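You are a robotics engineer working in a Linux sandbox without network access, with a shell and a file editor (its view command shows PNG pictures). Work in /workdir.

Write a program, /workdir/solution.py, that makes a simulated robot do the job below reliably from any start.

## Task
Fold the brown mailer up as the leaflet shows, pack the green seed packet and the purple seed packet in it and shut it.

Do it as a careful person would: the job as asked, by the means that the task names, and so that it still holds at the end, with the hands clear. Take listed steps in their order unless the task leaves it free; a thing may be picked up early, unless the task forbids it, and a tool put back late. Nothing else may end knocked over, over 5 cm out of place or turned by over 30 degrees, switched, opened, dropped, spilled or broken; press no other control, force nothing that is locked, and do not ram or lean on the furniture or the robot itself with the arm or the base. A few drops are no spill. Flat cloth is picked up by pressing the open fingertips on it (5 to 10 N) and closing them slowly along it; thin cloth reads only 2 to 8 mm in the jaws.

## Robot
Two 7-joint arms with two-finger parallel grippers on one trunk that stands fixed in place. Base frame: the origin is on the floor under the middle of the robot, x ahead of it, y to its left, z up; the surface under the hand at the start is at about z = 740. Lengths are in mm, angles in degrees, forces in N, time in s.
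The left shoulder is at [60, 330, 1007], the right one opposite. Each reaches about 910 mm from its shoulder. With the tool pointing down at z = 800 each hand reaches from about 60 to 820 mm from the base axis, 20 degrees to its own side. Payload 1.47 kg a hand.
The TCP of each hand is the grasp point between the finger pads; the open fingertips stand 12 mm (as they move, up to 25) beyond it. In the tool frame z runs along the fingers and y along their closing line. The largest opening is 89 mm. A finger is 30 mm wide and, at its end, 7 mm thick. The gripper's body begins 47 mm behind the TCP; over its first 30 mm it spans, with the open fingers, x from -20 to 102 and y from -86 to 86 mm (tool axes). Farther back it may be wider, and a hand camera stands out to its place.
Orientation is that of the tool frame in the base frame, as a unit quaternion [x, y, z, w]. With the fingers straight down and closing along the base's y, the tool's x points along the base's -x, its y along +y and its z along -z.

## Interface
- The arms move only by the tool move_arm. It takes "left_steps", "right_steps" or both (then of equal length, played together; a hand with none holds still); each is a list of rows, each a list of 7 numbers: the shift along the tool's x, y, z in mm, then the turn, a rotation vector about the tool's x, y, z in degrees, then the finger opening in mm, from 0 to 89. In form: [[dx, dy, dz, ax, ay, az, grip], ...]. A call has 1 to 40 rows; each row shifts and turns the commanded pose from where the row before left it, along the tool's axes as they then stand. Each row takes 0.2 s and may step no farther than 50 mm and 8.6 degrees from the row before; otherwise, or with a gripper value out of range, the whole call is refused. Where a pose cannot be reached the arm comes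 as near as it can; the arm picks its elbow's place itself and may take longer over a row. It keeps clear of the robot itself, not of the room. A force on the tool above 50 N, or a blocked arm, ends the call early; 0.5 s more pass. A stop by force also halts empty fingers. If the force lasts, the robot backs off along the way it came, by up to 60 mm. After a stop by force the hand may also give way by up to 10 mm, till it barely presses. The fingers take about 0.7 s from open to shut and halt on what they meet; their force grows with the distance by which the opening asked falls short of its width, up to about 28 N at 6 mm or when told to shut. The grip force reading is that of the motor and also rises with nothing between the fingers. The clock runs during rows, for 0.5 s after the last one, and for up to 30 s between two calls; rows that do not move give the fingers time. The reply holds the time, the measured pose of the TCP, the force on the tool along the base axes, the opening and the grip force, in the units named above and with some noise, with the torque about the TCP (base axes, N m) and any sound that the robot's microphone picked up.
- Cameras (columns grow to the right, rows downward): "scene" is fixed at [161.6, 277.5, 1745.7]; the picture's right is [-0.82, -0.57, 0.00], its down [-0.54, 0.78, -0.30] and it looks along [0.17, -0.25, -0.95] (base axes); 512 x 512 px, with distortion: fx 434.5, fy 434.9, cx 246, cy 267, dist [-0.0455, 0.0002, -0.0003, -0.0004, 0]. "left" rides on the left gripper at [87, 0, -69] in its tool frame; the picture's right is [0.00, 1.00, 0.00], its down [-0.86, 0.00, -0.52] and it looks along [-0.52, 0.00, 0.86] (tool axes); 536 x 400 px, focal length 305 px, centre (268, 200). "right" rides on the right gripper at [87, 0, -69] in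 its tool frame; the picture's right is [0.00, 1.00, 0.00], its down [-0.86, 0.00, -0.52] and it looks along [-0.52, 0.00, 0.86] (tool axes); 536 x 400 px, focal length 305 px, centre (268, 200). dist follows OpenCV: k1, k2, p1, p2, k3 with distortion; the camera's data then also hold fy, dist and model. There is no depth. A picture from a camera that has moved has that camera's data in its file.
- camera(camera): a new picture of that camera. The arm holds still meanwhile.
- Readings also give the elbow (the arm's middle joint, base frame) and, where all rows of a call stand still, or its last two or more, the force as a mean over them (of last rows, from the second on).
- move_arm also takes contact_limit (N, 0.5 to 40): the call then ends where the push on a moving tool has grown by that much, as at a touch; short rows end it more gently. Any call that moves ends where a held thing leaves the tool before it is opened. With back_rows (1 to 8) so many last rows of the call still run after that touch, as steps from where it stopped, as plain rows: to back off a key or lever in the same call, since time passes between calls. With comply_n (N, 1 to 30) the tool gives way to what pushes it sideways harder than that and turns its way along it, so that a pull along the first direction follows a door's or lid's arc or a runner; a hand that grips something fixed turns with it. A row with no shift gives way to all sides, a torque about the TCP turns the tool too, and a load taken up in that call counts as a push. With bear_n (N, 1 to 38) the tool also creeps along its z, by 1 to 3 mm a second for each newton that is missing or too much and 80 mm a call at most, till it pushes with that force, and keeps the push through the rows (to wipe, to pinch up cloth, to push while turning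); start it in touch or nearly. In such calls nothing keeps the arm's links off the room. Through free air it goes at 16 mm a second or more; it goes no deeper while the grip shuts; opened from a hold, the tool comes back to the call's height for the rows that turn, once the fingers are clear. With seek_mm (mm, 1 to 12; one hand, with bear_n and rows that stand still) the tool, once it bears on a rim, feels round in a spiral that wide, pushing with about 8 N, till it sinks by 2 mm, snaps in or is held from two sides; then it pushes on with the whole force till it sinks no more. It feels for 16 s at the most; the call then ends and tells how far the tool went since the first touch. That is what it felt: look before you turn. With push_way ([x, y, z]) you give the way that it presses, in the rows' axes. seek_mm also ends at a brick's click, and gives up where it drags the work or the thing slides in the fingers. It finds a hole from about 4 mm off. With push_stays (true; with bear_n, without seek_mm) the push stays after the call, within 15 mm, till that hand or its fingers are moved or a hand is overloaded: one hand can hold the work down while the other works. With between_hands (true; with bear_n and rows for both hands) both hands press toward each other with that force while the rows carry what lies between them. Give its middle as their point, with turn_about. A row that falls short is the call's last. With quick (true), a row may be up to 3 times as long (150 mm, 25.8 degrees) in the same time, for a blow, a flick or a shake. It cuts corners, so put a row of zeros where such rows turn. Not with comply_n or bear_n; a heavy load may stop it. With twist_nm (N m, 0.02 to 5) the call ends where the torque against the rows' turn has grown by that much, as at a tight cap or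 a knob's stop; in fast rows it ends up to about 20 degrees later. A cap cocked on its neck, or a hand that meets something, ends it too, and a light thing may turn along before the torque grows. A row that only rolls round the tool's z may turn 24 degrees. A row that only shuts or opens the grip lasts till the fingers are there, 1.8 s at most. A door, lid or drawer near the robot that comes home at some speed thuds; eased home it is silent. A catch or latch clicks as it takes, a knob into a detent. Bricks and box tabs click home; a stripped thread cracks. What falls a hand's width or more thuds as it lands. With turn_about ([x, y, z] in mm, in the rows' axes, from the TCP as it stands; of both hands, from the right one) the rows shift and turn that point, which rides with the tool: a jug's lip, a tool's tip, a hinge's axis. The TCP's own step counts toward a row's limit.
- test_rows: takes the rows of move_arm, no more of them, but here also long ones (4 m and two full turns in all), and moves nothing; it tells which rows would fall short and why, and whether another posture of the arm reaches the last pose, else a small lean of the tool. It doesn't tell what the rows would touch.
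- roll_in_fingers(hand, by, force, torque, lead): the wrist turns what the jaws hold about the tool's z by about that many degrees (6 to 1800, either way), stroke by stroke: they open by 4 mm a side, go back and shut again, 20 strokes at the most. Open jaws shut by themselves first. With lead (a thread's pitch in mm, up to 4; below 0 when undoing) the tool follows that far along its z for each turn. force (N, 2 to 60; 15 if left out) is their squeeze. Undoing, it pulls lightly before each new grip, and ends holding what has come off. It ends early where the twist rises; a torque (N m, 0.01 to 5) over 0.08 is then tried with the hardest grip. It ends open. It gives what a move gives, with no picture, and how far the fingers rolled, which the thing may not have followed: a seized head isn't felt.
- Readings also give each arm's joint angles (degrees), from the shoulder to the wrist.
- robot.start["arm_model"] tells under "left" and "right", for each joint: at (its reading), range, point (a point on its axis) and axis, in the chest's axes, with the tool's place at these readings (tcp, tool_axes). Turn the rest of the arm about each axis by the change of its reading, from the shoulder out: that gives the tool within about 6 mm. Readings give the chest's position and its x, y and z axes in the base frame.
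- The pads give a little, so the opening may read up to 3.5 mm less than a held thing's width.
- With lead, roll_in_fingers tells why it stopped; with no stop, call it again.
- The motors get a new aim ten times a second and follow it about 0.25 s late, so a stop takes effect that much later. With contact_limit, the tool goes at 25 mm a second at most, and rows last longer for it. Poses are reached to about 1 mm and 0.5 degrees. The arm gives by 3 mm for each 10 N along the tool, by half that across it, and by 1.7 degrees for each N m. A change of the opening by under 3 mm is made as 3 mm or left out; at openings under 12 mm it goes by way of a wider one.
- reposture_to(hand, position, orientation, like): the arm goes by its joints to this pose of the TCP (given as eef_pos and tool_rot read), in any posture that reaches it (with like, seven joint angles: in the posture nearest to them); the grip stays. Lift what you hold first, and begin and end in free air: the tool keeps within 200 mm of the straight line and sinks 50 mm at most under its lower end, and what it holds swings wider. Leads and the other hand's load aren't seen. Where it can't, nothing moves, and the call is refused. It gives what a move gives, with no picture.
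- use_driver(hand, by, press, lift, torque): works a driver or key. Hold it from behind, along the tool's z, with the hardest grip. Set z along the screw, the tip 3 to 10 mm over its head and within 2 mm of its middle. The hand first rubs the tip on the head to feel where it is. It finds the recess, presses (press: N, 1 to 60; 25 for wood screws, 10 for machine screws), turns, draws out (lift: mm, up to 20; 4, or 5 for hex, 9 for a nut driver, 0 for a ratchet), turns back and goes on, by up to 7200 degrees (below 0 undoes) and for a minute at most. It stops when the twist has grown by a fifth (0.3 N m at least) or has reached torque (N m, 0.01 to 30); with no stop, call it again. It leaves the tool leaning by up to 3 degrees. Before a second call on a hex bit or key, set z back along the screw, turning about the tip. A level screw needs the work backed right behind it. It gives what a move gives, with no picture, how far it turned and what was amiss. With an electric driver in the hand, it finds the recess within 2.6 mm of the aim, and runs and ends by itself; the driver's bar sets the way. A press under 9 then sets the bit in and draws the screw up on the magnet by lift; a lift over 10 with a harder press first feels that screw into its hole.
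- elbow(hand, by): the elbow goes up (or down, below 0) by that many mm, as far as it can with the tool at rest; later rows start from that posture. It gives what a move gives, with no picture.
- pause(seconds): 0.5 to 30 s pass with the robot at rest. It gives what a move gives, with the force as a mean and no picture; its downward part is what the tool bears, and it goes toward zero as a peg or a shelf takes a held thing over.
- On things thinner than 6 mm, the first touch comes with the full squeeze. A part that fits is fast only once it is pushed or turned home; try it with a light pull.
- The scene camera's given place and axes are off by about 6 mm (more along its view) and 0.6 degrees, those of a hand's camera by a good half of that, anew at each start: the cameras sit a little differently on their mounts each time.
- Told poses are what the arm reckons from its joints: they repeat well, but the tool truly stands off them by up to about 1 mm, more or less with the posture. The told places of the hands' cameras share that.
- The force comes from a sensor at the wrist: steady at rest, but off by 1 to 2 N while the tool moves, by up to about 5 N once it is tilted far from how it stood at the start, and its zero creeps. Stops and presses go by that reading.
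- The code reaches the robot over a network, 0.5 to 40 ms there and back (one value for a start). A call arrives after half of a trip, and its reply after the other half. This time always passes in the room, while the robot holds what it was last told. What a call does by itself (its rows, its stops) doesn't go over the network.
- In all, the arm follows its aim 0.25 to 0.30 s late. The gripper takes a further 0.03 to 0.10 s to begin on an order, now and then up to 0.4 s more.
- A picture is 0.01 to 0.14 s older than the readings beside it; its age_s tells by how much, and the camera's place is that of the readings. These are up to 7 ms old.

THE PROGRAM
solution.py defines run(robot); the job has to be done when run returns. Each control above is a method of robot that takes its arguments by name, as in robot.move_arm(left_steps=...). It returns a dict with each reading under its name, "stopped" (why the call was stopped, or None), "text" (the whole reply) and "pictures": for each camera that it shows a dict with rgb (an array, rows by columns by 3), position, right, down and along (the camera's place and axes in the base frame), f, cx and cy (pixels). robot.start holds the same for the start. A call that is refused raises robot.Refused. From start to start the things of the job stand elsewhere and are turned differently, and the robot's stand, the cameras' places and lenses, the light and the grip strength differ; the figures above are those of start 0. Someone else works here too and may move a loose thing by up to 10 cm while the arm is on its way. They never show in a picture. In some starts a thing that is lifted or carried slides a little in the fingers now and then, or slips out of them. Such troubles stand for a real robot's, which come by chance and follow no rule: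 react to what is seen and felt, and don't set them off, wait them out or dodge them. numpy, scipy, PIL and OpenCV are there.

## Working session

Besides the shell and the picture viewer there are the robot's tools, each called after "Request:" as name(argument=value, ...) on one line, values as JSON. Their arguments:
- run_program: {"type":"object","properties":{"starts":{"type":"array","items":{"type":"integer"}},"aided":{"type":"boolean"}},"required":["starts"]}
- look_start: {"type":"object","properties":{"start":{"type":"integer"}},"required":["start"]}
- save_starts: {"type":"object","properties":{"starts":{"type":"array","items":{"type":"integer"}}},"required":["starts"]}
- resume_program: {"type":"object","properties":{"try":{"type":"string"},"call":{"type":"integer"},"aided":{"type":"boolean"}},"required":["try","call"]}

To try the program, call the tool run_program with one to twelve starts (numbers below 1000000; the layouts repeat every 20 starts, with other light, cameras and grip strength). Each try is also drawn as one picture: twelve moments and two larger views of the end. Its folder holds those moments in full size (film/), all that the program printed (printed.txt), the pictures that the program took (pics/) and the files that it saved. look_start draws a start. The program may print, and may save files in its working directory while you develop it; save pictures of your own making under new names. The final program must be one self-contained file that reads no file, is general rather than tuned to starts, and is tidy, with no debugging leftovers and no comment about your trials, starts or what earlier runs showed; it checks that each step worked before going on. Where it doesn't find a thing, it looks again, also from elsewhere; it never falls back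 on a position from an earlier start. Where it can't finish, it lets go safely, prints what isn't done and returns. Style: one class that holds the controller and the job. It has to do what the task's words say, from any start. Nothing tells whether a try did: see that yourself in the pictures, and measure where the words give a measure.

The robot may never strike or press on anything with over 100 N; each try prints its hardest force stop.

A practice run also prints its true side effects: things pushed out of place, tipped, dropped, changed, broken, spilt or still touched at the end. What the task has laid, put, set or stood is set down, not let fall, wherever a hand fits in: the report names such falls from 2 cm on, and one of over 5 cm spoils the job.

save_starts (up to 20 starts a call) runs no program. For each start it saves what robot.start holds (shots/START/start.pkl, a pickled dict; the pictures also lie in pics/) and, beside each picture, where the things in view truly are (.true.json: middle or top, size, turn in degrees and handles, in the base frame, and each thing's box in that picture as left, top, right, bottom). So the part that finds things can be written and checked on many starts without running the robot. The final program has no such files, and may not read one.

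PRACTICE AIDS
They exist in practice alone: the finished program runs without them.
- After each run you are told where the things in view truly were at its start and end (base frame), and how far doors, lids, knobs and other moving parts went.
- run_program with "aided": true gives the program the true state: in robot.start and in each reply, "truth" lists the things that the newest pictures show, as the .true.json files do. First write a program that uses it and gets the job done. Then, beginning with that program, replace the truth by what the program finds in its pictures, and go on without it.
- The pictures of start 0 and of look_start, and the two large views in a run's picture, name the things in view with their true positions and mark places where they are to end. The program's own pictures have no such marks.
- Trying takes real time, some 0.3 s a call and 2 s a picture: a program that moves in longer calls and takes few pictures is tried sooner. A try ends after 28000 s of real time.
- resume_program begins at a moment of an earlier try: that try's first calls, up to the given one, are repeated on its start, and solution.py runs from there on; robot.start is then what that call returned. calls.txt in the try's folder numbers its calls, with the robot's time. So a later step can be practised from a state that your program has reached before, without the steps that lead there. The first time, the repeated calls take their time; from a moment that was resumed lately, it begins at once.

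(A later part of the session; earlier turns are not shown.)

```bash
cd /workdir; cat src/d2_finding.py src/d_vision.py
```

```text
    def glance(self, hand, *folds):
        """Measures the mailer from where the hand stands; folds are (name, low, high) to search.

        False, with nothing changed, if the picture doesn't bear the result out.
        """
        view = self.snap(hand)
        place, angles = self.place, dict(self.angles)
        for moved_away in (False, True):
            if moved_away:
                self.search([view], place, (120, 120, 48))
            self.fit([view], (14, 7))
            for name, low, high in folds:
                self.scan(view, name, low, high)
            if self.fit([view]) > 0.55:
                self.note_packets([view])
                return True
            self.place, self.angles = place, dict(angles)
        return False

    def look(self, hand, *folds):
        """Measures the mailer from above, trying other places if need be."""
        s = SIGN[hand]
        eyes = [(-15, 110 * s, 330), (-100, 130 * s, 330), (-15, 200 * s, 320), (-150, 40 * s, 360), (90, 160 * s, 350)]
        for first in range(3):
            poses = [self.world(looking(vec(*eye), (0, 35 * s, 20), azimuth * s))
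                     for eye in eyes[first:] + eyes[:first] for azimuth in (90, 50, 0, -45)]
            self.travel(hand, *(pose for pose, spare in zip(poses, self.spare(hand, poses)) if spare > 15))
            if self.glance(hand, *folds):
                return
            if not self.duty[OTHER[hand]]:
                self.withdraw(OTHER[hand])
        raise RuntimeError('the mailer is not seen as it should be')

    def overview(self, sides, x=440):
        """Pictures of the table from high up, each hand at the given y."""
        views = []
        for hand, y in sides.items():
            eye = vec(x, y, self.table + 450)
            self.travel(hand, *(looking(eye, eye - Z, azimuth, 89) for azimuth in (0, 30, -30)))
            views.append(self.snap(hand))
            self.set_grip(hand, 0)
            views.append(self.snap(hand))
        return views

    def survey(self):
        """Finds the flat blank, calibrates both cameras on it, and maps the table."""
        views = []
        self.place = None
        for left, right, x in ((270, -150, 440), (80, -330, 520), (450, 20, 520)):
            views += self.overview({'right': right, 'left': left} if right < 0 else {'left': left, 'right': right}, x)
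            self.search(views[::2], vec(450, 50, 0), (280, 460, 180))
            if self.fit(views[::2], (14, 9, 6)) > 0.3:
                break
            self.place = None
        else:
            raise RuntimeError('no flat mailer in sight')
        self.angles = dict.fromkeys(NAMES, 0.0)
        for hand in SIGN:
            self.withdraw(OTHER[hand])
            shoulder, middle = self.arms[hand]['point'][0], self.world((vec(60, 0, 330), np.eye(3), 0))[0]
            away = (middle - shoulder) * (1, 1, 0)
            eye = middle - max(0, np.linalg.norm(away) - 560) * unit(away)
            for way in (-1, 1):
                self.travel(hand, *(looking(eye, eye - Z, bearing(away) + way * a) for a in (70, 50, 30)))
                views.append(self.snap(hand))
        self.balance(views)
        self.survey_views = views
        self.calibrate()
        self.blocked[:] = True
        self.note_packets(views)
        self.map_table(views)

    def balance(self, views):
        """Takes each camera's colour cast out, by the colour of the card."""
        points = carried(self.shape(), FACE_PANEL, FACE_POINT)
        for hand in SIGN:
            colours = []
            for view in (v for v in views if v['hand'] == hand):
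                pixels = self.project(view, points)
                pixels = np.round(pixels[sample(view['card'], pixels) > 0.99]).astype(int)
                colours += list(view['rgb'][pixels[:, 1], pixels[:, 0]])
            if len(colours) > 50:
                self.white[hand] = vec(175, 145, 103) / np.median(colours, axis=0)
        for view in views:
            self.develop(view)

    def calibrate(self):
        if self.fit(self.survey_views, (12, 9, 6, 4, 3), calibrate=True) < 0.75:
            self.mount = {hand: np.zeros(6) for hand in SIGN}
            raise RuntimeError('the pictures of the blank do not agree')

    def map_table(self, views):
        """Marks as blocked all that no view shows to be bare table, mailer or packet."""
        floor = np.dstack([MAP_POINTS, np.full(self.blocked.shape, self.table)])
        bare = np.any([sample(view['table'], self.project(view, floor)) > 0.9 for view in views], axis=0)
        bare = cv2.morphologyEx(np.uint8(bare), cv2.MORPH_OPEN, np.ones((2, 2), np.uint8)) > 0
        own = distance_to(map_of(np.vstack([mailer_points(self.shape())]
                                           + [packet_points(p) for p in self.packets.values()]))) < 13
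        free = cv2.morphologyEx(np.uint8(bare | own), cv2.MORPH_CLOSE, np.ones((5, 5), np.uint8))
        parts = cv2.connectedComponents(free)[1]
        free = parts == map_value(parts, self.place)
        top = cv2.fillConvexPoly(np.zeros(free.shape, np.uint8), cv2.convexHull(cv2.findNonZero(np.uint8(free & bare))), 1)
        # Between the robot and the table's front edge there is neither table nor obstacle.
        front = np.where(top.any(0), top.argmax(0), len(top))
        front = np.minimum(front, np.median(front[front < len(top)]) + 4)
        self.support = distance_to(top == 0) > 8
        self.blocked = ~free & (np.arange(len(top))[:, None] > front + 1)
        self.heights = self.height_map(0)

    def height_map(self, margin):
        """How high the hands must keep: things near free table count as low, those further in as tall."""
        inside = distance_to(distance_to(self.blocked) > margin)
        return np.where(inside > 0, np.clip(1.4 * inside, 100, 260), -2.0)

    def with_packets(self, heights, margin=5):
        held = list(self.load.values()) + self.packed
        loose = [packet_points(place) for colour, place in self.packets.items() if colour not in held]
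        if not loose:
            return heights
        return np.maximum(heights, np.where(distance_to(map_of(np.vstack(loose))) <= margin, PACKET[2], -2))

    def packet_overlap(self, view, outline, middle, axes):
        """Intersection over union of a blob's outline and a packet's, as the view would show it."""
        hull = cv2.convexHull(np.float32(self.project(view, middle + (CORNERS * PACKET / 2) @ axes.T)))
        shared = cv2.intersectConvexConvex(hull, outline)[0]
        return shared / (cv2.contourArea(hull) + cv2.contourArea(outline) - shared + 1e-9)

    @staticmethod
    def blobs(view, colour):
        """Convex outlines of the patches of a colour."""
        mask = cv2.morphologyEx(np.uint8(view[colour]), cv2.MORPH_OPEN, np.ones((2, 2), np.uint8))
        mask = cv2.morphologyEx(mask, cv2.MORPH_CLOSE, np.ones((7, 7), np.uint8))
        hulls = map(cv2.convexHull, cv2.findContours(mask, cv2.RETR_EXTERNAL, cv2.CHAIN_APPROX_SIMPLE)[0])
        return [np.float32(hull) for hull in hulls if cv2.contourArea(hull) > 600]

    @staticmethod
    def climb(score, start, step):
        """The values near start with the best score, and that score."""
        simplex = start + np.vstack([np.zeros(len(start)), np.diag(step)])
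        best = minimize(lambda v: -score(v), start, method='Nelder-Mead',
                        options=dict(initial_simplex=simplex, xatol=0.2, fatol=1e-3))
        return best.x, -best.fun

    def find_packet(self, view, colour, bottom=0):
        """(match, place) of the packet of a colour lying flat at that height, best match first."""
        found = []
        for outline in self.blobs(view, colour):
            corners = outline.reshape(-1, 2)
            middle = corners.mean(0)
            ring = middle + (corners - middle) * 1.25
            if sum(sample(view[key], ring) for key in ('table', 'card')).mean() < 0.5:
                continue
            ray = vec(*(middle - (view['cx'], view['cy'])) / view['f'], 1) @ view['axes']
            z = self.table + bottom + PACKET[2] / 2
            x, y, _ = view['position'] + ray * (z - view['position'][2]) / min(ray[2], -0.1)

            def score(v):
                return self.packet_overlap(view, outline, vec(v[0], v[1], z), turn(Z, v[2]))

            start = max((vec(x, y, yaw) for yaw in range(0, 180, 20)), key=score)
            if score(start) > 0.4:
                place, match = self.climb(score, start, (6, 6, 10))
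                found.append((match, place))
        return sorted((f for f in found if f[0] > 0.84), key=lambda f: -f[0])

    def note_packets(self, views):
        """Keeps the places of the loose packets up to date."""
        for colour in COLOURS:
            if colour not in self.packed and colour not in self.load.values():
                found = [f for view in views for f in self.find_packet(view, colour)]
                if found:
                    self.packets[colour] = max(found, key=lambda f: f[0])[1]

    # --------------------------------------------------------------------------- planning

    def workable(self, strokes, places, least):
        """At which places the arms can make these strokes with that many degrees to spare."""
        good = np.ones(len(places), bool)
        for hand, poses in strokes:
            if good.any():
                positions = spread(np.array([p[0] for p in poses]), places[good]) + self.table * Z
                tools = turn(Z, places[good, 2])[:, None] @ np.array([p[1] for p in poses])
                joints, spare = self.solve(hand, positions.reshape(-1, 3), tools.reshape(-1, 3, 3))
                wrist = joints[:, 6].reshape(-1, len(poses))
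                good[good] = (spare.reshape(-1, len(poses)).min(1) > least) & (np.ptp(wrist, axis=1) < 150)
        return good

    def carrier(self, place):
        """A hand that can take the mailer from where it is to a place, or None."""
        places = self.place + np.linspace(0, 1, 4)[:, None] * (place - self.place)
        for hand in sorted(SIGN, key=lambda h: (self.duty[h] != 'pinch', -SIGN[h] * place[1])):
            pose = wall_pinch(SIGN[hand]) if self.angles['front wall'] > 45 else SLIDE
            poses = [self.world(pose, p) for p in places]
            joints, spare = self.solve(hand, np.array([p[0] for p in poses]), np.array([p[1] for p in poses]))
            if spare.min() > 8 and np.ptp(joints[:, 6]) < 150:
                return hand
        return None

    def best_place(self, step, side, heights, least):
        """(cost, place, points swept) for the nearest place with room and reach for a step, or None."""
        strokes, feet = needs(step, side)
        body = mailer_points(folded(self.angles))[::3]
        cloud = np.vstack([body] + [box_points(hand_boxes(pose), CORNERS) for _, poses in strokes for pose in poses])
        places = np.vstack([self.place, grid(np.arange(280, 561, 15), np.arange(-200, 361, 15), np.arange(-40, 61, 10))])
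        places = places[map_value(self.support, spread(np.c_[feet, np.zeros(len(feet))], places)).all(1)]
        for points in (cloud[::7], cloud):
            places = places[(points[:, 2] + 1 > map_value(heights, spread(points, places))).all(1)]
        costs = np.linalg.norm((places - self.place) * (1, 1, 2.5), axis=1)
        for batch in np.array_split(np.argsort(costs), len(places) // 60 + 1):
            for i in batch[self.workable(strokes, places[batch], least)]:
                way = self.place + np.linspace(0, 1, 6)[:, None] * (places[i] - self.place)
                passed = spread(body, way)
                crossed = (passed[..., 2] < map_value(heights, passed)).sum(1)
                if costs[i] == 0 or (crossed.max() <= crossed[0] and self.carrier(places[i])):
                    return costs[i], places[i], np.vstack([*passed, spread(cloud, places[i])[0]])
        return None

    def station(self, step, sides):
        """Puts the mailer where one of these hands can do a step, and returns that hand.

        Packets that leave no such place are moved out of the way first.
        """
        for spare_packets, margin, least in ((True, 10, 15), (False, 10, 15), (False, 3, 6)):
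            heights = self.height_map(margin)
            heights = self.with_packets(heights, margin + 3) if spare_packets else heights
            plans = {side: self.best_place(step, side, heights, least) for side in sides}
            plans = {side: plan for side, plan in plans.items() if plan}
            if plans:
                break
        else:
            raise RuntimeError('there is no room on the table for this step')
        side = min(plans, key=lambda s: plans[s][0] + 60 * (self.duty[s] == 'pinch'))
        cost, place, swept = plans[side]
        if not spare_packets:
            room = distance_to(map_of(swept[swept[:, 2] < PACKET[2] + 8]))
            for colour in list(self.packets):
                if colour not in self.packed and map_value(room, packet_points(self.packets[colour])).min() < 16:
                    self.park(colour, room, place)
        if cost > 0:
            self.bring(place)
        return side

    # ----------------------------------------------------------------------------- seeing

    def snap(self, hand):
        """A new picture of a hand's camera, with what is needed to measure in it."""
        picture = self.robot.camera(camera=hand)['pictures'][hand]
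        view = dict(picture, hand=hand, hands=[hand_boxes(self.measured(h)) for h in SIGN],
                    axes=np.array([picture['right'], picture['down'], picture['along']]))
        return self.develop(view)

    def develop(self, view):
        """Adds maps of card, table, dark cut edges and the packets' colours to a view."""
        rgb = cv2.GaussianBlur(np.float32(view['rgb']), (0, 0), 0.7) * self.white[view['hand']]
        red, green, blue = cv2.split(np.float32(rgb))
        light = red + green + blue + 1
        warmth, greenness = (red - blue) / light, green / light
        plain = (greenness > 0.29) & (greenness < 0.43) & (light > 90)
        log_light = np.log(light + 30)
        darkness = cv2.morphologyEx(log_light, cv2.MORPH_BLACKHAT, np.ones((9, 9), np.uint8))
        view.update(warmth=warmth,
                    card=np.float32(plain & (warmth > 0.08)),
                    table=np.float32(plain & (warmth < -0.04) & (blue - red > 9)),
                    cut=cv2.GaussianBlur(np.clip(darkness / 0.45, 0, 1), (0, 0), 1),
                    green=np.float32((green > 1.2 * red) & (green > 1.35 * blue) & (light > 80)),
                    purple=np.float32((red > 1.15 * green) & (blue > 1.35 * green) & (light > 60)))
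        return view

    def project(self, view, points, mount=None):
        """Pixels of base-frame points; mount holds the camera's small shift and turn."""
        mount = self.mount[view['hand']] if mount is None else mount
        seen = (points - view['position']) @ view['axes'].T
        seen = seen + np.cross(np.radians(mount[3:]), seen) + mount[:3]
        x, y = np.moveaxis(np.clip(seen[..., :2] / np.maximum(seen[..., 2:], 1e-3), -2, 2), -1, 0)
        if view.get('dist') is not None:
            k1, k2, p1, p2, k3 = view['dist']
            r2 = x * x + y * y
            grow = 1 + r2 * (k1 + r2 * (k2 + r2 * k3))
            x, y = (x * grow + 2 * p1 * x * y + p2 * (r2 + 2 * x * x),
                    y * grow + 2 * p2 * x * y + p1 * (r2 + 2 * y * y))
        return np.stack([x * view['f'] + view['cx'], y * view.get('fy', view['f']) + view['cy']], -1) - 0.5

    def shape(self, place=None, angles=None):
        """The panels' rotations and shifts in the base frame."""
        x, y, yaw = self.place if place is None else place
        rotations, shifts = folded(self.angles if angles is None else angles)
        return turn(Z, yaw) @ rotations, shifts @ turn(Z, -yaw) + vec(x, y, self.table)

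    def edges(self, view, shape, among=slice(None)):
        """The outline samples that a view shows: those against the table, and cut edges before card.

        Returns their panels, flat points, pixels, outward directions in the picture, and which of
        them stand against the table.
        """
        panels, flat, cut = EDGE_PANEL[among], EDGE_POINT[among], EDGE_CUT[among]
        eye, points = vec(*view['position']), carried(shape, panels, flat)
        outward, face = np.einsum('nij,nj->ni', shape[0][panels], EDGE_NORMAL[among]), shape[0][panels, :, 2]
        distance, rays = np.linalg.norm(points - eye, axis=1), unit(points - eye)
        across = unit(np.cross(np.cross(face, outward), rays))
        across *= np.where(dot(across, outward) < 0, -1, 1)[:, None]
        behind = card_depth(shape, eye, unit(points + 4.5 * across - eye))
        free = np.isinf(behind)
        shown = free | (cut & (dot(outward, rays) < -0.4) & (behind > distance + 8))
        shown &= card_depth(shape, eye, rays) > distance - 5
        for boxes in view['hands']:
            shown &= box_depth(boxes, eye, rays, 3) > distance
        flat = flat + np.outer(free * np.sign(dot(across, face)), Z * CARD / 2)
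        points = carried(shape, panels, flat)
        pixels = self.project(view, points)
        shown &= np.all((pixels > 6) & (pixels < vec(*view['cut'].shape[::-1]) - 7), axis=1)
        normals = unit(self.project(view, points + across) - pixels)
        return panels[shown], flat[shown], pixels[shown], normals[shown], free[shown]

    @staticmethod
    def match_edges(view, pixels, normals, free, span):
        """How far out from each pixel the picture's edge lies, and whether there is one."""
        steps = np.arange(-span - 3, span + 3.1, 0.5)
        line = pixels[:, None] + steps[:, None] * normals[:, None]
        warmth, card, table, cut = (sample(view[key], line) for key in ('warmth', 'card', 'table', 'cut'))
        border = np.clip((warmth[:, 4:-8] - warmth[:, 8:-4]) / 0.3, 0, None) * card[:, :-12] * table[:, 12:]
        strength = np.where(free[:, None], border, cut[:, 6:-6])
        steps = steps[6:-6]
        best = (strength * (1 - 0.4 * np.abs(steps) / span)).argmax(1)
        weight = strength ** 2 * (np.abs(steps - steps[best, None]) <= 1.5) + 1e-9
        return weight @ steps / weight.sum(1), strength[np.arange(len(best)), best] > 0.3

    def fit(self, views, spans=(9, 5, 3), calibrate=False):
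        """Adjusts the mailer's place and fold angles, or the camera mounts, to the views' edges.

        Returns the share of the edges in view that the pictures bear out.
        """
        names = [] if calibrate else [n for n in NAMES[1:] if not n.endswith('rim')]
        hands = list(SIGN) if calibrate else []
        values = np.r_[self.place, [self.angles[n] for n in names], np.ravel([self.mount[h] for h in hands])]
        prior = np.r_[values[:3 + len(names)], np.zeros(6 * len(hands))]
        leeway = np.r_[50, 50, 30, [2.5] * len(names), [3, 3, 6, 0.4, 0.4, 0.4] * len(hands)]

        def unpack(v):
            return (v[:3], {**self.angles, **dict(zip(names, v[3:]))},
                    {**self.mount, **dict(zip(hands, v[3 + len(names):].reshape(-1, 6)))})

        def misses(v):
            place, angles, mount = unpack(v)
            shape = self.shape(place, angles)
            return np.concatenate([
                dot(self.project(view, carried(shape, panels, flat), mount[view['hand']]) - targets, normals)
                for view, panels, flat, targets, normals in matches])

        for span in spans:
            matches, expected = [], 0
            for view in views:
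                panels, flat, pixels, normals, free = self.edges(view, self.shape())
                offset, found = self.match_edges(view, pixels, normals, free, span)
                targets = pixels + offset[:, None] * normals
                matches.append((view, panels[found], flat[found], targets[found], normals[found]))
                known = sum(sample(view[key], pixels + 4 * normals) for key in ('card', 'table')) > 0.5
                expected += (found | known).sum()
            miss = misses(values)
            if len(miss) < 30:
                return 0.0
            slopes = np.column_stack([(misses(values + 0.01 * e) - miss) / 0.01 for e in np.eye(len(values))])
            change = np.zeros(len(values))
            for width in np.linspace(span, span / 3, 6):
                weight = 0.3 / (1 + ((miss + slopes @ change) / width) ** 2) ** 2
                change = np.linalg.solve(slopes.T * weight @ slopes + np.diag(leeway ** -2.0),
                                         (prior - values) / leeway ** 2 - slopes.T * weight @ miss)
            values = values + change
            self.place, self.angles, self.mount = unpack(values)
        return (np.abs(misses(values)) < 1.5).sum() / expected

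    def search(self, views, middle, extent):
        """Moves the mailer to the place within middle +- extent where it covers card best."""
        points = carried(folded(self.angles), FACE_PANEL[::2], FACE_POINT[::2])
        maps = [cv2.blur(1.5 * view['card'] - 0.5 * view['table'] - 0.5, (7, 7)) for view in views]
        for extent, step in ((extent, (20, 20, 12)), ((20, 20, 12), (5, 5, 3))):
            places = middle + grid(*(np.arange(-e, e + 1, s) for e, s in zip(extent, step)))
            scores = [sum(sample(image, self.project(view, spread(points, part) + self.table * Z), -0.4).sum(1)
                          for view, image in zip(views, maps))
                      for part in np.array_split(places, len(places) // 2000 + 1)]
            middle = places[np.concatenate(scores).argmax()]
        self.place = vec(*middle[:2], wrap(middle[2]))

    def scan(self, view, name, low, high):
        """Sets a fold's angle to the one between low and high that the view bears out best."""
        among = np.isin(EDGE_PANEL, hanging_on(name))
        angles, scores = np.arange(low, high + 1, 2.0), []
        for angle in angles:
            shape = self.shape(angles={**self.angles, name: angle})
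            _, _, pixels, normals, free = self.edges(view, shape, among)
            score = sample(view['cut'], pixels[~free]).sum() - 0.3 * (~free).sum()
            for step in (2.5, 6):
                inner, outer = pixels[free] - step * normals[free], pixels[free] + step * normals[free]
                score += 0.5 * (sample(view['card'], inner) * sample(view['table'], outer)
                                - 0.5 * sample(view['table'], inner) - 0.5 * sample(view['card'], outer)).sum()
            scores.append(score)
        self.angles[name] = angles[np.argmax(scores)]
        return max(scores)
```

```bash
cd /workdir; sed -n 1,270p src/e_job.py
```

```text
    # ---------------------------------------------------------------- holding the mailer

    def hover(self, hand, pose):
        """Takes a hand to a mailer-frame pose, and makes sure there that the mailer hasn't moved."""
        for _ in range(3):
            place = self.place
            self.travel(hand, self.world(pose))
            if self.duty[OTHER[hand]]:
                return
            if not self.glance(hand):
                self.look(hand)
            elif np.abs(self.place - place).max() < 5:
                self.place = place
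                return
        raise RuntimeError('the mailer does not keep its place')

    def hold(self, hand, pose, push):
        """Presses the mailer down on the table."""
        self.hover(hand, moved(pose, 55 * Z))
        self.go(hand, [moved(pose, 15 * Z)], step=20)
        self.tare(hand)
        self.duty[hand] = 'press'
        self.go(hand, [moved(pose, -8 * Z)], step=4, limit=3)
        self.bear(hand, push)
        return lowest_tip(self.local(self.measured(hand)))[2] - lowest_tip(pose)[2]

    def pinch(self, hand):
        """Takes the front wall between the fingers; the other hand then lets go of it."""
        if self.duty[hand] == 'pinch':
            return
        s = SIGN[hand]
        pose = opened(wall_pinch(s), 40)
        entry = moved(pose, -30 * cosd(self.angles['front wall']) * X)
        self.hover(hand, moved(entry, (0, 14 * s, 60)))
        self.duty[hand] = 'pinch'
        self.ease(hand, [entry], limit=8)
        self.go(hand, [opened(pose, 14)])
        self.tare(hand)
        if not 1.2 < self.set_grip(hand, 0) < 6:
            raise RuntimeError('the fingers missed the front wall')
        self.angles['front wall'] = 90.0
        if self.duty[OTHER[hand]] == 'pinch':
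            self.let_go(OTHER[hand])
        self.bear(hand, 8, level=False)

    def let_go(self, hand):
        if self.duty[hand] == 'pinch':
            self.nudge(hand, 2 * Z)
            self.set_grip(hand, 30)
            self.nudge(hand, (0, 15 * SIGN[hand], 65), step=20)
        elif self.duty[hand]:
            self.bear(hand, 5)
            self.nudge(hand, 45 * Z, step=12)
        self.duty[hand] = None

    def bring(self, place):
        """Slides the mailer to a place: by its front wall, or pressed under the fingertips while flat."""
        hand = self.carrier(place)
        flat = self.angles['front wall'] < 45
        if flat:
            self.hold(hand, SLIDE, 10)
        else:
            self.pinch(hand)
            self.nudge(hand, 3 * Z)
        grasp, start = self.local(self.aim[hand]), self.place
        self.move({hand: [self.world(grasp, start + k * (place - start)) for k in np.linspace(0, 1, 7)[1:]]},
                  step=12, sweep=4)
        self.place = place
        if flat:
            self.let_go(hand)
        elif self.reading[hand + '_width'] < 1.2:
            raise RuntimeError('the front wall slipped out of the fingers')
        else:
            self.bear(hand, 8, level=False)
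        self.look(hand if flat else OTHER[hand])
        if np.abs((self.place - place) * (1, 1, 2.5)).max() > 10:
            raise RuntimeError('the mailer did not follow the hand')

    def drive_home(self, hand, poses, most, seconds):
        """Drives a fold on until it resists, and holds it there so that the crease sets."""
        for pose in poses:
            self.go(hand, [pose], step=8)
            if np.linalg.norm(self.force(hand)) > most:
                break
        self.reading = self.robot.pause(seconds=seconds)

    def check(self, name, least):
        if self.angles[name] < least:
            raise RuntimeError(f'the {name} stands at {self.angles[name]:.0f} degrees only')

    # ---------------------------------------------------------------------------- folding

    def fold_front(self, attempt):
        """A pad bites the front wall's edge and lifts it; the finger then folds it well over."""
        if attempt:
            self.look('right', ('front wall', 0, 100))
        hand = self.station('front', SIGN)
        s, holder = SIGN[hand], OTHER[hand]
        height = self.hold(holder, BASE_HOLD, 25) + 0.9
        if abs(height) > 1.5 and not attempt:
            self.table += height
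            self.calibrate()
        self.travel(hand, self.world(moved(front_bite(s), (-6, 0, 70))))
        self.glance(hand, ('front wall', 0, 100))
        for bite in (11, 13, 15):
            if self.angles['front wall'] > 11:
                break
            self.lift_edge(hand, bite)
            self.glance(hand, ('front wall', 0, 40))
        self.check('front wall', 11)
        start = max(15, self.angles['front wall'] - 15)
        self.go(hand, [moved(front_push(s, start), (-14, 0, 30)), moved(front_push(s, start), -8 * X)], step=15)
        self.tare(hand)
        self.go(hand, [front_push(s, a) for a in np.arange(start, 141, 5)], step=8)
        self.drive_home(hand, [front_push(s, a) for a in (145, 149, 153, 157)], 15, 15 + 5 * attempt)
        self.go(hand, [front_push(s, a) for a in range(145, 60, -10)], step=12)
        self.nudge(hand, 60 * Z)
        self.angles.update({'front wall': 85.0, 'left front ear': -20.0, 'right front ear': -20.0})
        self.look(hand, ('front wall', 0, 100), ('left front ear', -50, 10), ('right front ear', -50, 10))
        self.check('front wall', 72)
        self.let_go(holder)

    def lift_edge(self, hand, bite):
        pose = moved(front_bite(SIGN[hand]), -6 * X)
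        self.go(hand, [moved(pose, 25 * Z), moved(pose, 5 * Z)], step=15)
        self.tare(hand)
        self.nudge(hand, -6 * Z, step=3)
        self.bear(hand, 2.5, level=False)
        self.nudge(hand, 6 * X, step=3)
        for _ in range(10):
            push, _, weight = self.force(hand) * (-1, 1, 1)
            missing = bite - (push - 0.5 * max(0, weight))
            if missing < 0.7:
                break
            self.nudge(hand, (min(2, 0.6 * missing), 0, np.clip(0.2 * (weight - 2), -0.5, 0.5)))
        pose = self.local(self.aim[hand])
        self.go(hand, [moved(pose, (60 - 60 * cosd(a), 0, 60 * sind(a) + 1)) for a in (12, 24, 36, 48)], step=20)
        self.nudge(hand, (-38, 0, 0), step=10)

    def fold_back(self, attempt):
        """The crease is broken by swinging the base up; then the wall is pushed well over."""
        self.look('right' if attempt else self.idle_hand(), ('back wall', 0, 100), ('front wall', 40, 100))
        hand = self.station('back', SIGN)
        s, holder = SIGN[hand], OTHER[hand]
        self.pinch(hand)
        self.look(holder)
        if self.angles['back wall'] < 25:
            self.hold(holder, back_hold(-s), 18)
            grasp = moved(self.local(self.aim[hand]), 2 * Z)
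            self.go(hand, [base_raised(grasp, a) for a in range(0, 101, 10)], step=15, rest=10)
            self.go(hand, [base_raised(grasp, a) for a in range(90, 29, -10)], step=15)
            self.let_go(holder)
            self.go(hand, [base_raised(grasp, a) for a in (20, 10, 0)], step=10)
            self.angles['back wall'] = 40.0
            self.look(holder, ('back wall', 0, 70))
            self.check('back wall', 25)
        self.hold(holder, side_hold(-s), 25)
        self.let_go(hand)
        self.look(hand)
        start = min(self.angles['back wall'] - 8, 65)
        entry = moved(back_push(s, start), 14 * X)
        self.travel(hand, self.world(moved(entry, (0, 55 * s, 10))))
        self.go(hand, [entry])
        self.tare(hand)
        self.go(hand, [back_push(s, a) for a in np.arange(start, 141, 5)], step=15)
        self.drive_home(hand, [back_push(s, a) for a in (145, 149, 153, 157)], 13, 15 + 5 * attempt)
        self.go(hand, [back_push(s, a) for a in (145, 135)] + [moved(back_push(s, 135), (50, 0, 20)),
                                                              moved(back_push(s, 135), (105, 0, 45))], step=12)
        self.angles.update({'back wall': 85.0, 'left back ear': -10.0, 'right back ear': -10.0})
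        self.look(hand, ('back wall', 20, 100), ('left back ear', -50, 10), ('right back ear', -50, 10))
        self.check('back wall', 80)
        self.pinch(hand)
        self.let_go(holder)

    def idle_hand(self):
        return min(SIGN, key=lambda hand: (self.duty[hand] is not None, -SIGN[hand] * self.place[1]))

    def take_up(self, step, sides, *folds):
        """Readies a step on one of these sides: the mailer placed, and pinched by the other hand."""
        hand = self.station(step, sides)
        self.pinch(OTHER[hand])
        self.look(hand, *((f'{hand} {name}', low, high) for name, low, high in folds))
        return hand

    def sides_without(self, part):
        return [side for side in SIGN if f'{side} {part}' not in self.done]

    def fold_ears(self, attempt):
        """A fingertip sweeps each ear of one side almost flat against its wall."""
        if attempt:
            self.look(self.idle_hand())
        hand = self.take_up('ears', self.sides_without('ears'), ('front ear', -50, 120), ('back ear', -50, 120))
        self.turn_ears_in(hand)
        self.done.add(f'{hand} ears')

    def turn_ears_in(self, hand):
        s, ears = SIGN[hand], {f'{hand} back ear': 1, f'{hand} front ear': -1}
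        for seconds in (6, 20, 30):
            short = [name for name in ears if self.angles[name] < 87]
            if not short:
                return
            for name in short:
                start = np.clip(self.angles[name] - 25, -60, 30)
                way = [ear_push(s, ears[name], a) for a in (*np.linspace(start, 90, 10), *range(95, 166, 10))]
                self.travel(hand, self.world(moved(way[0], (0, 25 * s, 70))))
                self.go(hand, way[:1], step=15)
                self.go(hand, way[1:], step=10)
                self.reading = self.robot.pause(seconds=seconds)
                self.go(hand, way[-2:9:-1] + [moved(way[10], (0, 15 * s, 5)), moved(way[10], (0, 60 * s, 70))], step=15)
                self.angles[name] = 92.0
            self.look(hand, *((name, -50, 120) for name in ears))
        for name in ears:
            self.check(name, 84)

    def fold_side(self, attempt):
        """Stands one side wall up, rolls its inner wall down over the ears and seats the tab."""
        if attempt:
            self.look(self.idle_hand(), *((f'{side} {part}', 0, 100) for side in self.sides_without('side')
                                          for part in ('wall', 'inner wall')))
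        hand = self.take_up('side', self.sides_without('side'))
        s, holder, wall = SIGN[hand], OTHER[hand], f'{hand} wall'
        if self.angles[wall] < 30:
            self.look(hand, (f'{hand} front ear', 40, 120), (f'{hand} back ear', 40, 120))
            self.turn_ears_in(hand)
            sweep, grasp = side_sweep(s), self.local(self.aim[holder])
            self.travel(hand, self.world(moved(sweep[0], 60 * Z)))
            tilted = moved(swung(grasp, -78.5 * s * Y, turn(X, 10 * s)), 2 * Z)
            self.move({hand: [self.world(sweep[0])], holder: [self.world(tilted)]}, step=15, sweep=3)
            self.go(hand, sweep[1:2], step=10)
            self.move({hand: [self.world(sweep[2])], holder: [self.world(grasp)]}, sweep=3)
            self.bear(holder, 12, level=False)
            self.go(hand, sweep[3:5], step=10)
            self.ease(hand, sweep[5:], limit=15)
            self.reading = self.robot.pause(seconds=5)
            self.go(hand, sweep[-2:5:-1] + [side_pose(s, 130, 100, 45, 0), side_pose(s, 170, 130, 45, 0)], step=15)
            self.angles.update({wall: 50.0, f'{hand} rim': 25.0, f'{hand} inner wall': 25.0})
            self.look(hand, (wall, 0, 90), (f'{hand} inner wall', 0, 70))
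            self.check(wall, 30)
        roll, clicks = side_roll(s), self.clicks
        self.travel(hand, self.world(moved(roll[0], (0, 10 * s, 55))))
        self.go(hand, roll[:1], step=15)
        self.go(hand, roll[1:6], step=10)
        self.ease(hand, roll[6:], limit=25, sweep=4)
        self.set_grip(hand, 0)
        self.go(hand, side_clamp(s), sweep=2, rest=1)
        thickness = self.reading[hand + '_width']
        self.set_grip(hand, 25)
        self.nudge(hand, 66 * Z, step=20)
        if not 6 < thickness < 14:
            raise RuntimeError(f'the {hand} inner wall did not close up')
        self.set_grip(hand, 0)
        self.go(hand, [moved(side_seat(s), 3 * Z)], step=8)
        self.tare(hand)
        for push in (22, 32):
            if self.clicks == clicks or push == 22:
                self.bear(hand, push, level=False)
        self.nudge(hand, 50 * Z, step=15)
        self.angles.update({wall: 90.0, f'{hand} rim': 90.0, f'{hand} inner wall': 90.0, 'back wall': 90.0,
                            f'{hand} front ear': 90.0, f'{hand} back ear': 90.0})
        self.look(hand, (wall, 30, 94))
        self.check(wall, 85)
        self.done.add(f'{hand} side')

    # ---------------------------------------------------------------------------- packing

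    def seek_packet(self, colour):
        """Looks over the table, from several places, for a packet that isn't where it was."""
        self.packets.pop(colour, None)
        for hand, y, x in (('right', -150, 440), ('left', 250, 440), ('right', -300, 520), ('right', 30, 360)):
```

```bash
cd /workdir; sed -n 271,521p src/e_job.py; cat dev/dry.py; cat dev/vt1.py | head -50; cat dev/mk.sh
```

```text
            if not self.duty[hand]:
                self.note_packets(self.overview({hand: y}, x))
            if colour in self.packets:
                return
        raise RuntimeError(f'the {colour} packet is not in sight')

    def grips_for(self, colour, hands):
        """(hand, pose) of the grips on a packet that the arms can make, the roomiest first."""
        x, y, yaw = self.packets[colour]
        grips = []
        for hand, way in ((hand, yaw + half) for hand in hands for half in (0, 180)):
            pose = packet_grip(x, y, way, self.table, 76)
            spare = self.spare(hand, [pose, moved(pose, 70 * Z)]).min()
            corners = box_points(hand_boxes(pose), CORNERS)
            room = min((corners[:, 2] - self.table - map_value(self.heights, corners)).min(), 0)
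            room += min(box_distance(hand_boxes(pose), mailer_points(self.shape())) - 10, 0) * 10
            if spare > 5:
                grips.append((room + min(spare, 40) / 4, hand, pose))
        return [grip[1:] for grip in sorted(grips, key=lambda grip: -grip[0])]

    def pick(self, colour, hands):
        """Lifts a packet a little off the table with one of these hands, and returns that hand."""
        for _ in range(4):
            if colour not in self.packets:
                self.seek_packet(colour)
            grips = self.grips_for(colour, hands)
            if not grips:
                raise RuntimeError(f'the {colour} packet is out of reach')
            hand, pose = grips[0]
            self.let_go(hand)
            self.travel(hand, moved(pose, 70 * Z))
            found = self.find_packet(self.snap(hand), colour)
            if not found:
                del self.packets[colour]
                continue
            x, y, yaw = self.packets[colour] = found[0][1]
            aimed = bearing(pose[1][:, 0])
            grip = packet_grip(x, y, aimed + wrap(2 * (yaw - aimed)) / 2, self.table, 76)
            if np.linalg.norm(grip[0] - pose[0]) < 20:
                break
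        else:
            raise RuntimeError(f'the {colour} packet does not keep its place')
        self.move({hand: [moved(grip, 30 * Z)]}, step=20)
        if not self.move({hand: [grip]}, limit=6):
            raise RuntimeError(f'the fingers met something at the {colour} packet')
        self.load[hand] = colour
        if abs(self.set_grip(hand, 44) - PACKET[1]) > 5:
            raise RuntimeError(f'the fingers missed the {colour} packet')
        self.move({hand: [moved(self.aim[hand], 28 * Z)]}, step=10)
        return hand

    def slide_in_hand(self, hand):
        """How far the held packet has slid toward the camera and downward."""
        view, (position, axes, _) = self.snap(hand), self.measured(hand)
        level = axes @ turn(Y, 15)
        middle = position + reach(PACKET[1]) * axes[:, 2] - 2 * level[:, 2]
        patches = self.blobs(view, self.load[hand])
        if not patches or self.reading[hand + '_width'] < PACKET[1] - 6:
            raise RuntimeError('the packet is no longer in the fingers')
        outline = max(patches, key=cv2.contourArea)
        (along, sunk, _), _ = self.climb(
            lambda v: self.packet_overlap(view, outline, middle + level @ vec(v[0], 0, v[1]), level @ turn(Y, v[2])),
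            np.zeros(3), (5, 4, 6))
        return along, sunk

    def set_down(self, hand, grip, sunk):
        """Lowers the held packet until it rests, near the base-frame grip, and lets it go."""
        self.move({hand: [moved(grip, (10 + max(0, sunk)) * Z)]}, limit=4) and \
            self.move({hand: [moved(grip, -3 * Z)]}, step=3, limit=4)
        if self.measured(hand)[0][2] > grip[0][2] + 25:
            self.move({hand: [moved(self.aim[hand], 12 * Z)]})
            return False
        self.set_grip(hand, 62)
        self.load[hand] = None
        self.move({hand: [moved(self.aim[hand], 75 * Z)]}, step=20)
        return True

    def park(self, colour, room, place):
        """Moves a packet to a free spot; room maps the distance from what must stay clear."""
        hand = self.pick(colour, SIGN)
        taken = self.with_packets(self.heights) > 0
        room = np.minimum.reduce([room, distance_to(taken), distance_to(~self.support) + 10,
                                  distance_to(map_of(mailer_points(self.shape())))])
        spots = MAP_POINTS[::3, ::3][room[::3, ::3] > 60]
        worth = np.minimum(np.linalg.norm(spots - place[:2], axis=1), 380) \
            - 0.3 * np.linalg.norm(spots - self.packets[colour][:2], axis=1)
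        for x, y in spots[np.argsort(-worth)][:60:3]:
            for yaw in bearing(vec(x, y, 0) - self.arms[hand]['point'][0]) + vec(0, 45, -45, 90, -90):
                grip = packet_grip(x, y, yaw, self.table, 44)
                if self.clearance(hand, [moved(grip, 6 * Z)])[0] > 0:
                    self.travel(hand, moved(grip, 28 * Z))
                    self.set_down(hand, grip, 10)
                    self.packets[colour] = vec(x, y, yaw)
                    self.note_packets([self.snap(hand)])
                    return
        raise RuntimeError(f'there is no free spot for the {colour} packet')

    def pack(self, attempt):
        """Lays the next packet in the middle of the box, the second on the first."""
        colour = next(c for c in COLOURS if c not in self.packed)
        bottom = CARD + PACKET[2] * len(self.packed)
        if attempt:
            self.look(self.idle_hand())
        if colour not in self.packets:
            self.seek_packet(colour)
        hands = sorted({hand for hand, _ in self.grips_for(colour, SIGN)},
                       key=lambda h: -SIGN[h] * (self.packets[colour][1] - self.place[1]))
        hand = self.station('pack', hands[:1] or ['right'])
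        other = OTHER[hand]
        for h in SIGN:
            self.let_go(h)
        self.look(other)
        self.pick(colour, [hand])
        self.glance(other)
        self.withdraw(other)
        self.travel(hand, *(self.world(packet_grip(0, 165 * SIGN[hand], 180, z, 44)) for z in (28, 75)))
        for _ in range(3):
            along, sunk = self.slide_in_hand(hand)
            self.travel(hand, self.world(packet_grip(1 + along, 0, 180, 78 + max(0, sunk), 44)))
            along, sunk = self.slide_in_hand(hand)
            grip = self.world(packet_grip(1 + along, 0, 180, bottom, 44))
            self.move({hand: [moved(grip, (self.aim[hand][0][2] - grip[0][2]) * Z)]})
            if self.set_down(hand, grip, sunk):
                break
        else:
            raise RuntimeError(f'the {colour} packet does not go in')
        self.look(hand)
        self.packed.append(colour)

    # --------------------------------------------------------------------------- shutting

    def turn_wing_in(self, hand):
        s, name = SIGN[hand], f'{hand} wing'
        for seconds in (5, 20, 30):
            if self.angles[name] >= 89:
                return
            start = np.clip(self.angles[name] - 25, 0, 45)
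            way = [wing_push(s, a, self.angles['lid']) for a in (*np.linspace(start, 90, 8), *range(95, 166, 10))]
            entry = moved(way[0], 14 * X)
            self.travel(hand, self.world(moved(entry, (0, 40 * s, 10))))
            self.go(hand, [entry] + way, step=10)
            self.reading = self.robot.pause(seconds=seconds)
            self.go(hand, way[-2:7:-1] + [moved(way[8], (0, 15 * s, 5)), moved(way[8], (0, 70 * s, 45))], step=15)
            self.angles[name] = 93.0
            self.look(hand, ('lid', -30, 30), (name, 0, 120))
        self.check(name, 86)

    def fold_wing(self, attempt):
        """Folds the first wing; its side is then free for a hand that holds the box by the rim."""
        if attempt:
            self.look(self.idle_hand())
        hand = self.take_up('wing', [OTHER[self.station('lid', SIGN)]], ('wing', 0, 120))
        self.turn_wing_in(hand)
        self.done.add(f'{hand} wing')

    def shut(self, attempt):
        """Folds the other wing, creases the flap, tucks it in and presses the lid home."""
        hand = self.sides_without('wing')[0]
        s, holder = SIGN[hand], OTHER[hand]
        if attempt:
            self.look(hand, ('lid', -50, 94), ('flap', 0, 110), (f'{hand} wing', 0, 120))
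        if self.angles[f'{hand} wing'] < 45:
            self.station('lid', [hand])
        self.hold(holder, rim_hold(-s), 22)
        self.let_go(hand)
        self.look(hand)
        self.turn_wing_in(hand)
        if self.angles['flap'] < 45:
            self.crease_flap(hand)
        if self.angles['lid'] < 20:
            self.tip_lid(hand)
        lid, flap = self.angles['lid'], self.angles['flap']
        entry = tuck_grip(s, lid, flap, np.interp(lid + flap, (90, 150), (-20, 10)), slack=16)
        self.travel(hand, self.world(moved(entry, 45 * Z)))
        self.ease(hand, [entry], limit=8)
        self.ease(hand, tuck_way(s), step=5, sweep=4)
        self.ease(hand, lid_way(s), step=5, sweep=4)
        self.go(hand, [lid_press(s, 94, 80, 0)], step=2, limit=6)
        self.nudge(hand, 60 * Z, step=15)
        self.angles.update({'lid': 90.0, 'flap': 90.0})
        self.let_go(holder)
        self.look(hand, ('lid', 10, 94))
        self.check('lid', 86)

    def crease_flap(self, hand):
        """Pinches the flap and lays the lid back under it."""
        s, lid = SIGN[hand], self.angles['lid']
        pose = flap_pinch(s, lid, lid + self.angles['flap'], 40)
        self.travel(hand, self.world(moved(pose, -50 * pose[1][:, 2])))
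        self.ease(hand, [pose], limit=8)
        if not 1.2 < self.set_grip(hand, 0) < 6:
            raise RuntimeError('the fingers missed the flap')
        tilt = lid + self.angles['flap']
        self.go(hand, [flap_pinch(s, lid + k * (-90 - lid), tilt + k * (30 - tilt)) for k in np.linspace(0, 1, 11)],
                step=12, rest=15)
        self.go(hand, [flap_pinch(s, a, 28) for a in range(-80, -39, 10)], step=15)
        self.set_grip(hand, 30)
        self.move({hand: [moved(self.aim[hand], -50 * self.aim[hand][1][:, 2])]})
        self.angles.update({'lid': -40.0, 'flap': 64.0})
        self.look(hand, ('lid', -70, 20), ('flap', 0, 100))
        self.check('flap', 45)

    def tip_lid(self, hand):
        """Pushes the lid far enough forward that it stays leaning over the box."""
        start = self.angles['lid']
        entry = moved(lid_push(start), 14 * X)
        self.travel(hand, self.world(moved(entry, 70 * Z)))
        self.go(hand, [entry], step=20)
        self.go(hand, [lid_push(a) for a in np.linspace(start, 70, 10)], step=15, rest=5)
        self.go(hand, [lid_push(a) for a in range(60, 11, -12)] + [moved(lid_push(12), (10, 0, 50))], step=15)
        self.angles['lid'] = 29.0
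        self.look(hand, ('lid', -30, 60), ('flap', 30, 100))
        self.check('lid', 18)

    # ---------------------------------------------------------------------------- the job

    def steps(self):
        return [('find the mailer', lambda attempt: self.survey()),
                ('fold the front wall up', self.fold_front),
                ('fold the back wall up', self.fold_back),
                ('turn the first two ears in', self.fold_ears),
                ('turn the other two ears in', self.fold_ears),
                ('fold the first side', self.fold_side),
                ('fold the second side', self.fold_side),
                ('pack the green packet', self.pack),
                ('pack the purple packet', self.pack),
                ('fold the first wing', self.fold_wing),
                ('shut the lid', self.shut)]

    def perform(self, title, step):
        """Tries a step several times, each try from a fresh look. True once it has worked."""
        for attempt in range(5):
            try:
                step(attempt)
                return True
            except (RuntimeError, self.robot.Refused) as trouble:
                print(f'{title}: {trouble}')
                self.back_off()
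        return False

    def run(self):
        left = self.steps()
        while left and self.perform(*left[0]):
            left.pop(0)
        for hand in SIGN:
            self.withdraw(hand)
        print('Not done: ' + ', '.join(title for title, _ in left) if left else 'The mailer is packed and shut.')


def run(robot):
    Packer(robot).run()
"""dry.py EXP [func]: runs an experiment on a fake robot (kinematics only)"""
import sys, pickle, numpy as np
src=''.join(open(f'/workdir/dev/{n}.py').read() for n in ('lib1','geom','model',sys.argv[1]))
G={}; exec(src,G); Rot=G['Rot']; V=G['V']
class Fake:
    dry=True
    def __init__(s):
        st=pickle.load(open('/workdir/shots/7/start.pkl','rb')); s.start=st; s.t=0
        s.P={h:[V(*st[h+'_eef_pos']),Rot.from_quat(st[h+'_tool_rot']).as_matrix(),89.] for h in G['HANDS']}
        s.arm={h:G['Arm'](st['arm_model'][h],V(0,0,1007)) for h in G['HANDS']}; s.q={h:V(*st[h+'_joint angles']) for h in G['HANDS']}; s.n=0
    def track(s,h):
        q,e=s.arm[h].ik(*s.P[h][:2],s.q[h]); s.q[h]=q; m=np.minimum(q-s.arm[h].lim[:,0],s.arm[h].lim[:,1]-q)
        if e>1 or m.min()<8: print('   IK',h,s.n,s.P[h][0],q,round(e,1))
    def rep(s):
        d={'stopped':None,'text':'','time_s':s.t}
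        for h,(p,R,g) in s.P.items():
            d.update({h+'_eef_pos':p,h+'_tool_rot':Rot.from_matrix(R).as_quat(),h+'_width':g,h+'_wrist_force':[0,0,0],h+'_wrist_torque':[0,0,0],h+'_joint angles':[0]*7,h+'_finger_force':0})
        return d
    def move_arm(s,left_steps=None,right_steps=None,**k):
        for h,rows in (('left',left_steps),('right',right_steps)):
            for r in rows or []:
                p,R,g=s.P[h]; s.P[h]=[p+R@V(*r[:3]),R@Rot.from_rotvec(r[3:6],degrees=True).as_matrix(),r[6]]
            if rows: s.track(h)
        s.n+=1; s.t+=.5+.2*len(left_steps or right_steps); return s.rep()
    def reposture_to(s,hand,position,orientation,like=None):
        s.P[hand][:2]=V(*position),Rot.from_quat(orientation).as_matrix(); s.t+=3; s.q[hand]=V(*like); s.n+=1; return s.rep()
    def pause(s,seconds): s.t+=seconds; return s.rep()
    def camera(s,camera): return {'pictures':{camera:None}}
G['run'](Fake())
import json,glob,sys,time
src=open('/workdir/src/a_geometry.py').read()+'\nclass Packer:\n'+open('/workdir/src/d_vision.py').read()
exec(src); np.set_printoptions(precision=2,suppress=True,linewidth=160)
def load(c,f):
    d=json.load(open(f[:-4]+'.json')); hand=f[:-4].split('_')[-1]; axes=np.array([d['right'],d['down'],d['along']])
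    R=axes.T@CAMERA_AXES; p=vec(*d['position'])-R@CAMERA_AT
    return c.develop(dict(d,rgb=cv2.imread(f)[...,::-1],hand=hand,axes=axes,hands=[hand_boxes((p,R,89))]))
def new():
    c=Packer(); c.white={h:np.ones(3) for h in SIGN}; c.mount={h:np.zeros(6) for h in SIGN}; c.table=740; c.angles={n:0 for n in NAMES}; return c
if __name__=='__main__':
  acc=[]
  for s,tr in ((15,(470,44,61)),(19,(499,180,42)),(1,(348,59,-11)),(12,(486,199,-30))):
    c=new(); vs=[load(c,f) for f in sorted(glob.glob(f'/workdir/runs/039_start{s}/pics/0*.png')) if '000_' not in f and 'scene' not in f]
    t=time.time(); c.search(vs[:2],vec(450,50,0),(260,400,180)); print(tr,c.place,round(time.time()-t,1))
    q=c.fit(vs,(12,9,6,4,3,3),True); print('  ',round(q,2),c.place,c.mount['left'],c.mount['right'],round(time.time()-t,1))
    for v in vs:
        panels, flat, pixels, normals, free = c.edges(v, c.shape()); off,found=c.match_edges(v,pixels,normals,free,4)
        acc+=[(*f[:2],o*(v['position'][2]-743)/305) for f,o,k in zip(flat,off,found) if k]
  acc=np.array(acc); acc[:,1]=abs(acc[:,1]); keys=sorted({(round(a,1),round(b,1)) for a,b,_ in acc})
  print(' '.join(f'({a:.0f},{b:.0f}){np.median(acc[(abs(acc[:,0]-a)<.1)&(abs(acc[:,1]-b)<.1),2]):+.1f}' for a,b in keys))
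#!/bin/sh
cd /workdir; cat dev/lib1.py dev/geom.py dev/model.py dev/${1:-e1}.py > solution.py
```

```bash
cd /workdir; ls pics start0 start0/pics runs | head -90; cat dev/e13.py | head -40; cat runs/039_start1/printed.txt | head -20; ls runs/039_start1 runs/039_start1/pics
```

```text
pics:
a.png
all0.png
all1.png
blank.png
leaf.png
r.png

runs:
002_start7
003_start7
004_start7
005_start7
006_start7
007_start7
008_start7
009_start7
010_start7
011_start7
012_start7
013_start7
014_start7
015_start7
016_start7
017_start7
018_start7
019_start7
020_start7
021_start7
022_start7
023_start7
024_start7
025_start7
026_start7
027_start7
028_start7
029_start7
030_start7
031_start7
032_start7
033_start7
034_start7
035_start7
036_start7
037_start7
038_start7
039_start1
039_start12
039_start15
039_start19
040_start2

start0:
pics

start0/pics:
000_left.json
000_left.png
000_right.json
000_right.png
000_scene.json
000_scene.png
def run(robot):
    c = Ctl(robot); c.verbose = False
    c.posture('left', (V(330, 480, 1080), down(0), 89))
    h = 'right'
    for y in (-150, 0, 120):
      for z, l in ((800, 0), (800, 20), (960, 0), (900, 20)):
        R = lean(180, l) @ down(45); p = V(400, y, z + 150)
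        c.posture(h, (p, R, 89))
        rows = [[*map(float, R.T @ V(0, 0, -150)), 0, 0, 0, 89]] + [[*map(float, R.T @ V(-10, 0, 0)), 0, 0, 0, 89]] * 32
        r = robot.test_rows(right_steps=rows)
        print(y, z, l, r['text'][:170].replace('\n', ' '))
   T at=(348.0, 59.0, 741.0, -11.0, 0)
   T 
32.8 17.56255793571472
runs/039_start1:
calls.txt
film
film.png
pics
printed.txt
solution.py

runs/039_start1/pics:
000_left.json
000_left.png
000_right.json
000_right.png
000_scene.json
000_scene.png
004_right.json
004_right.png
005_left.json
005_left.png
009_left.json
009_left.png
011_left.json
011_left.png
015_right.json
015_right.png
018_right.json
018_right.png
020_scene.json
020_scene.png
```

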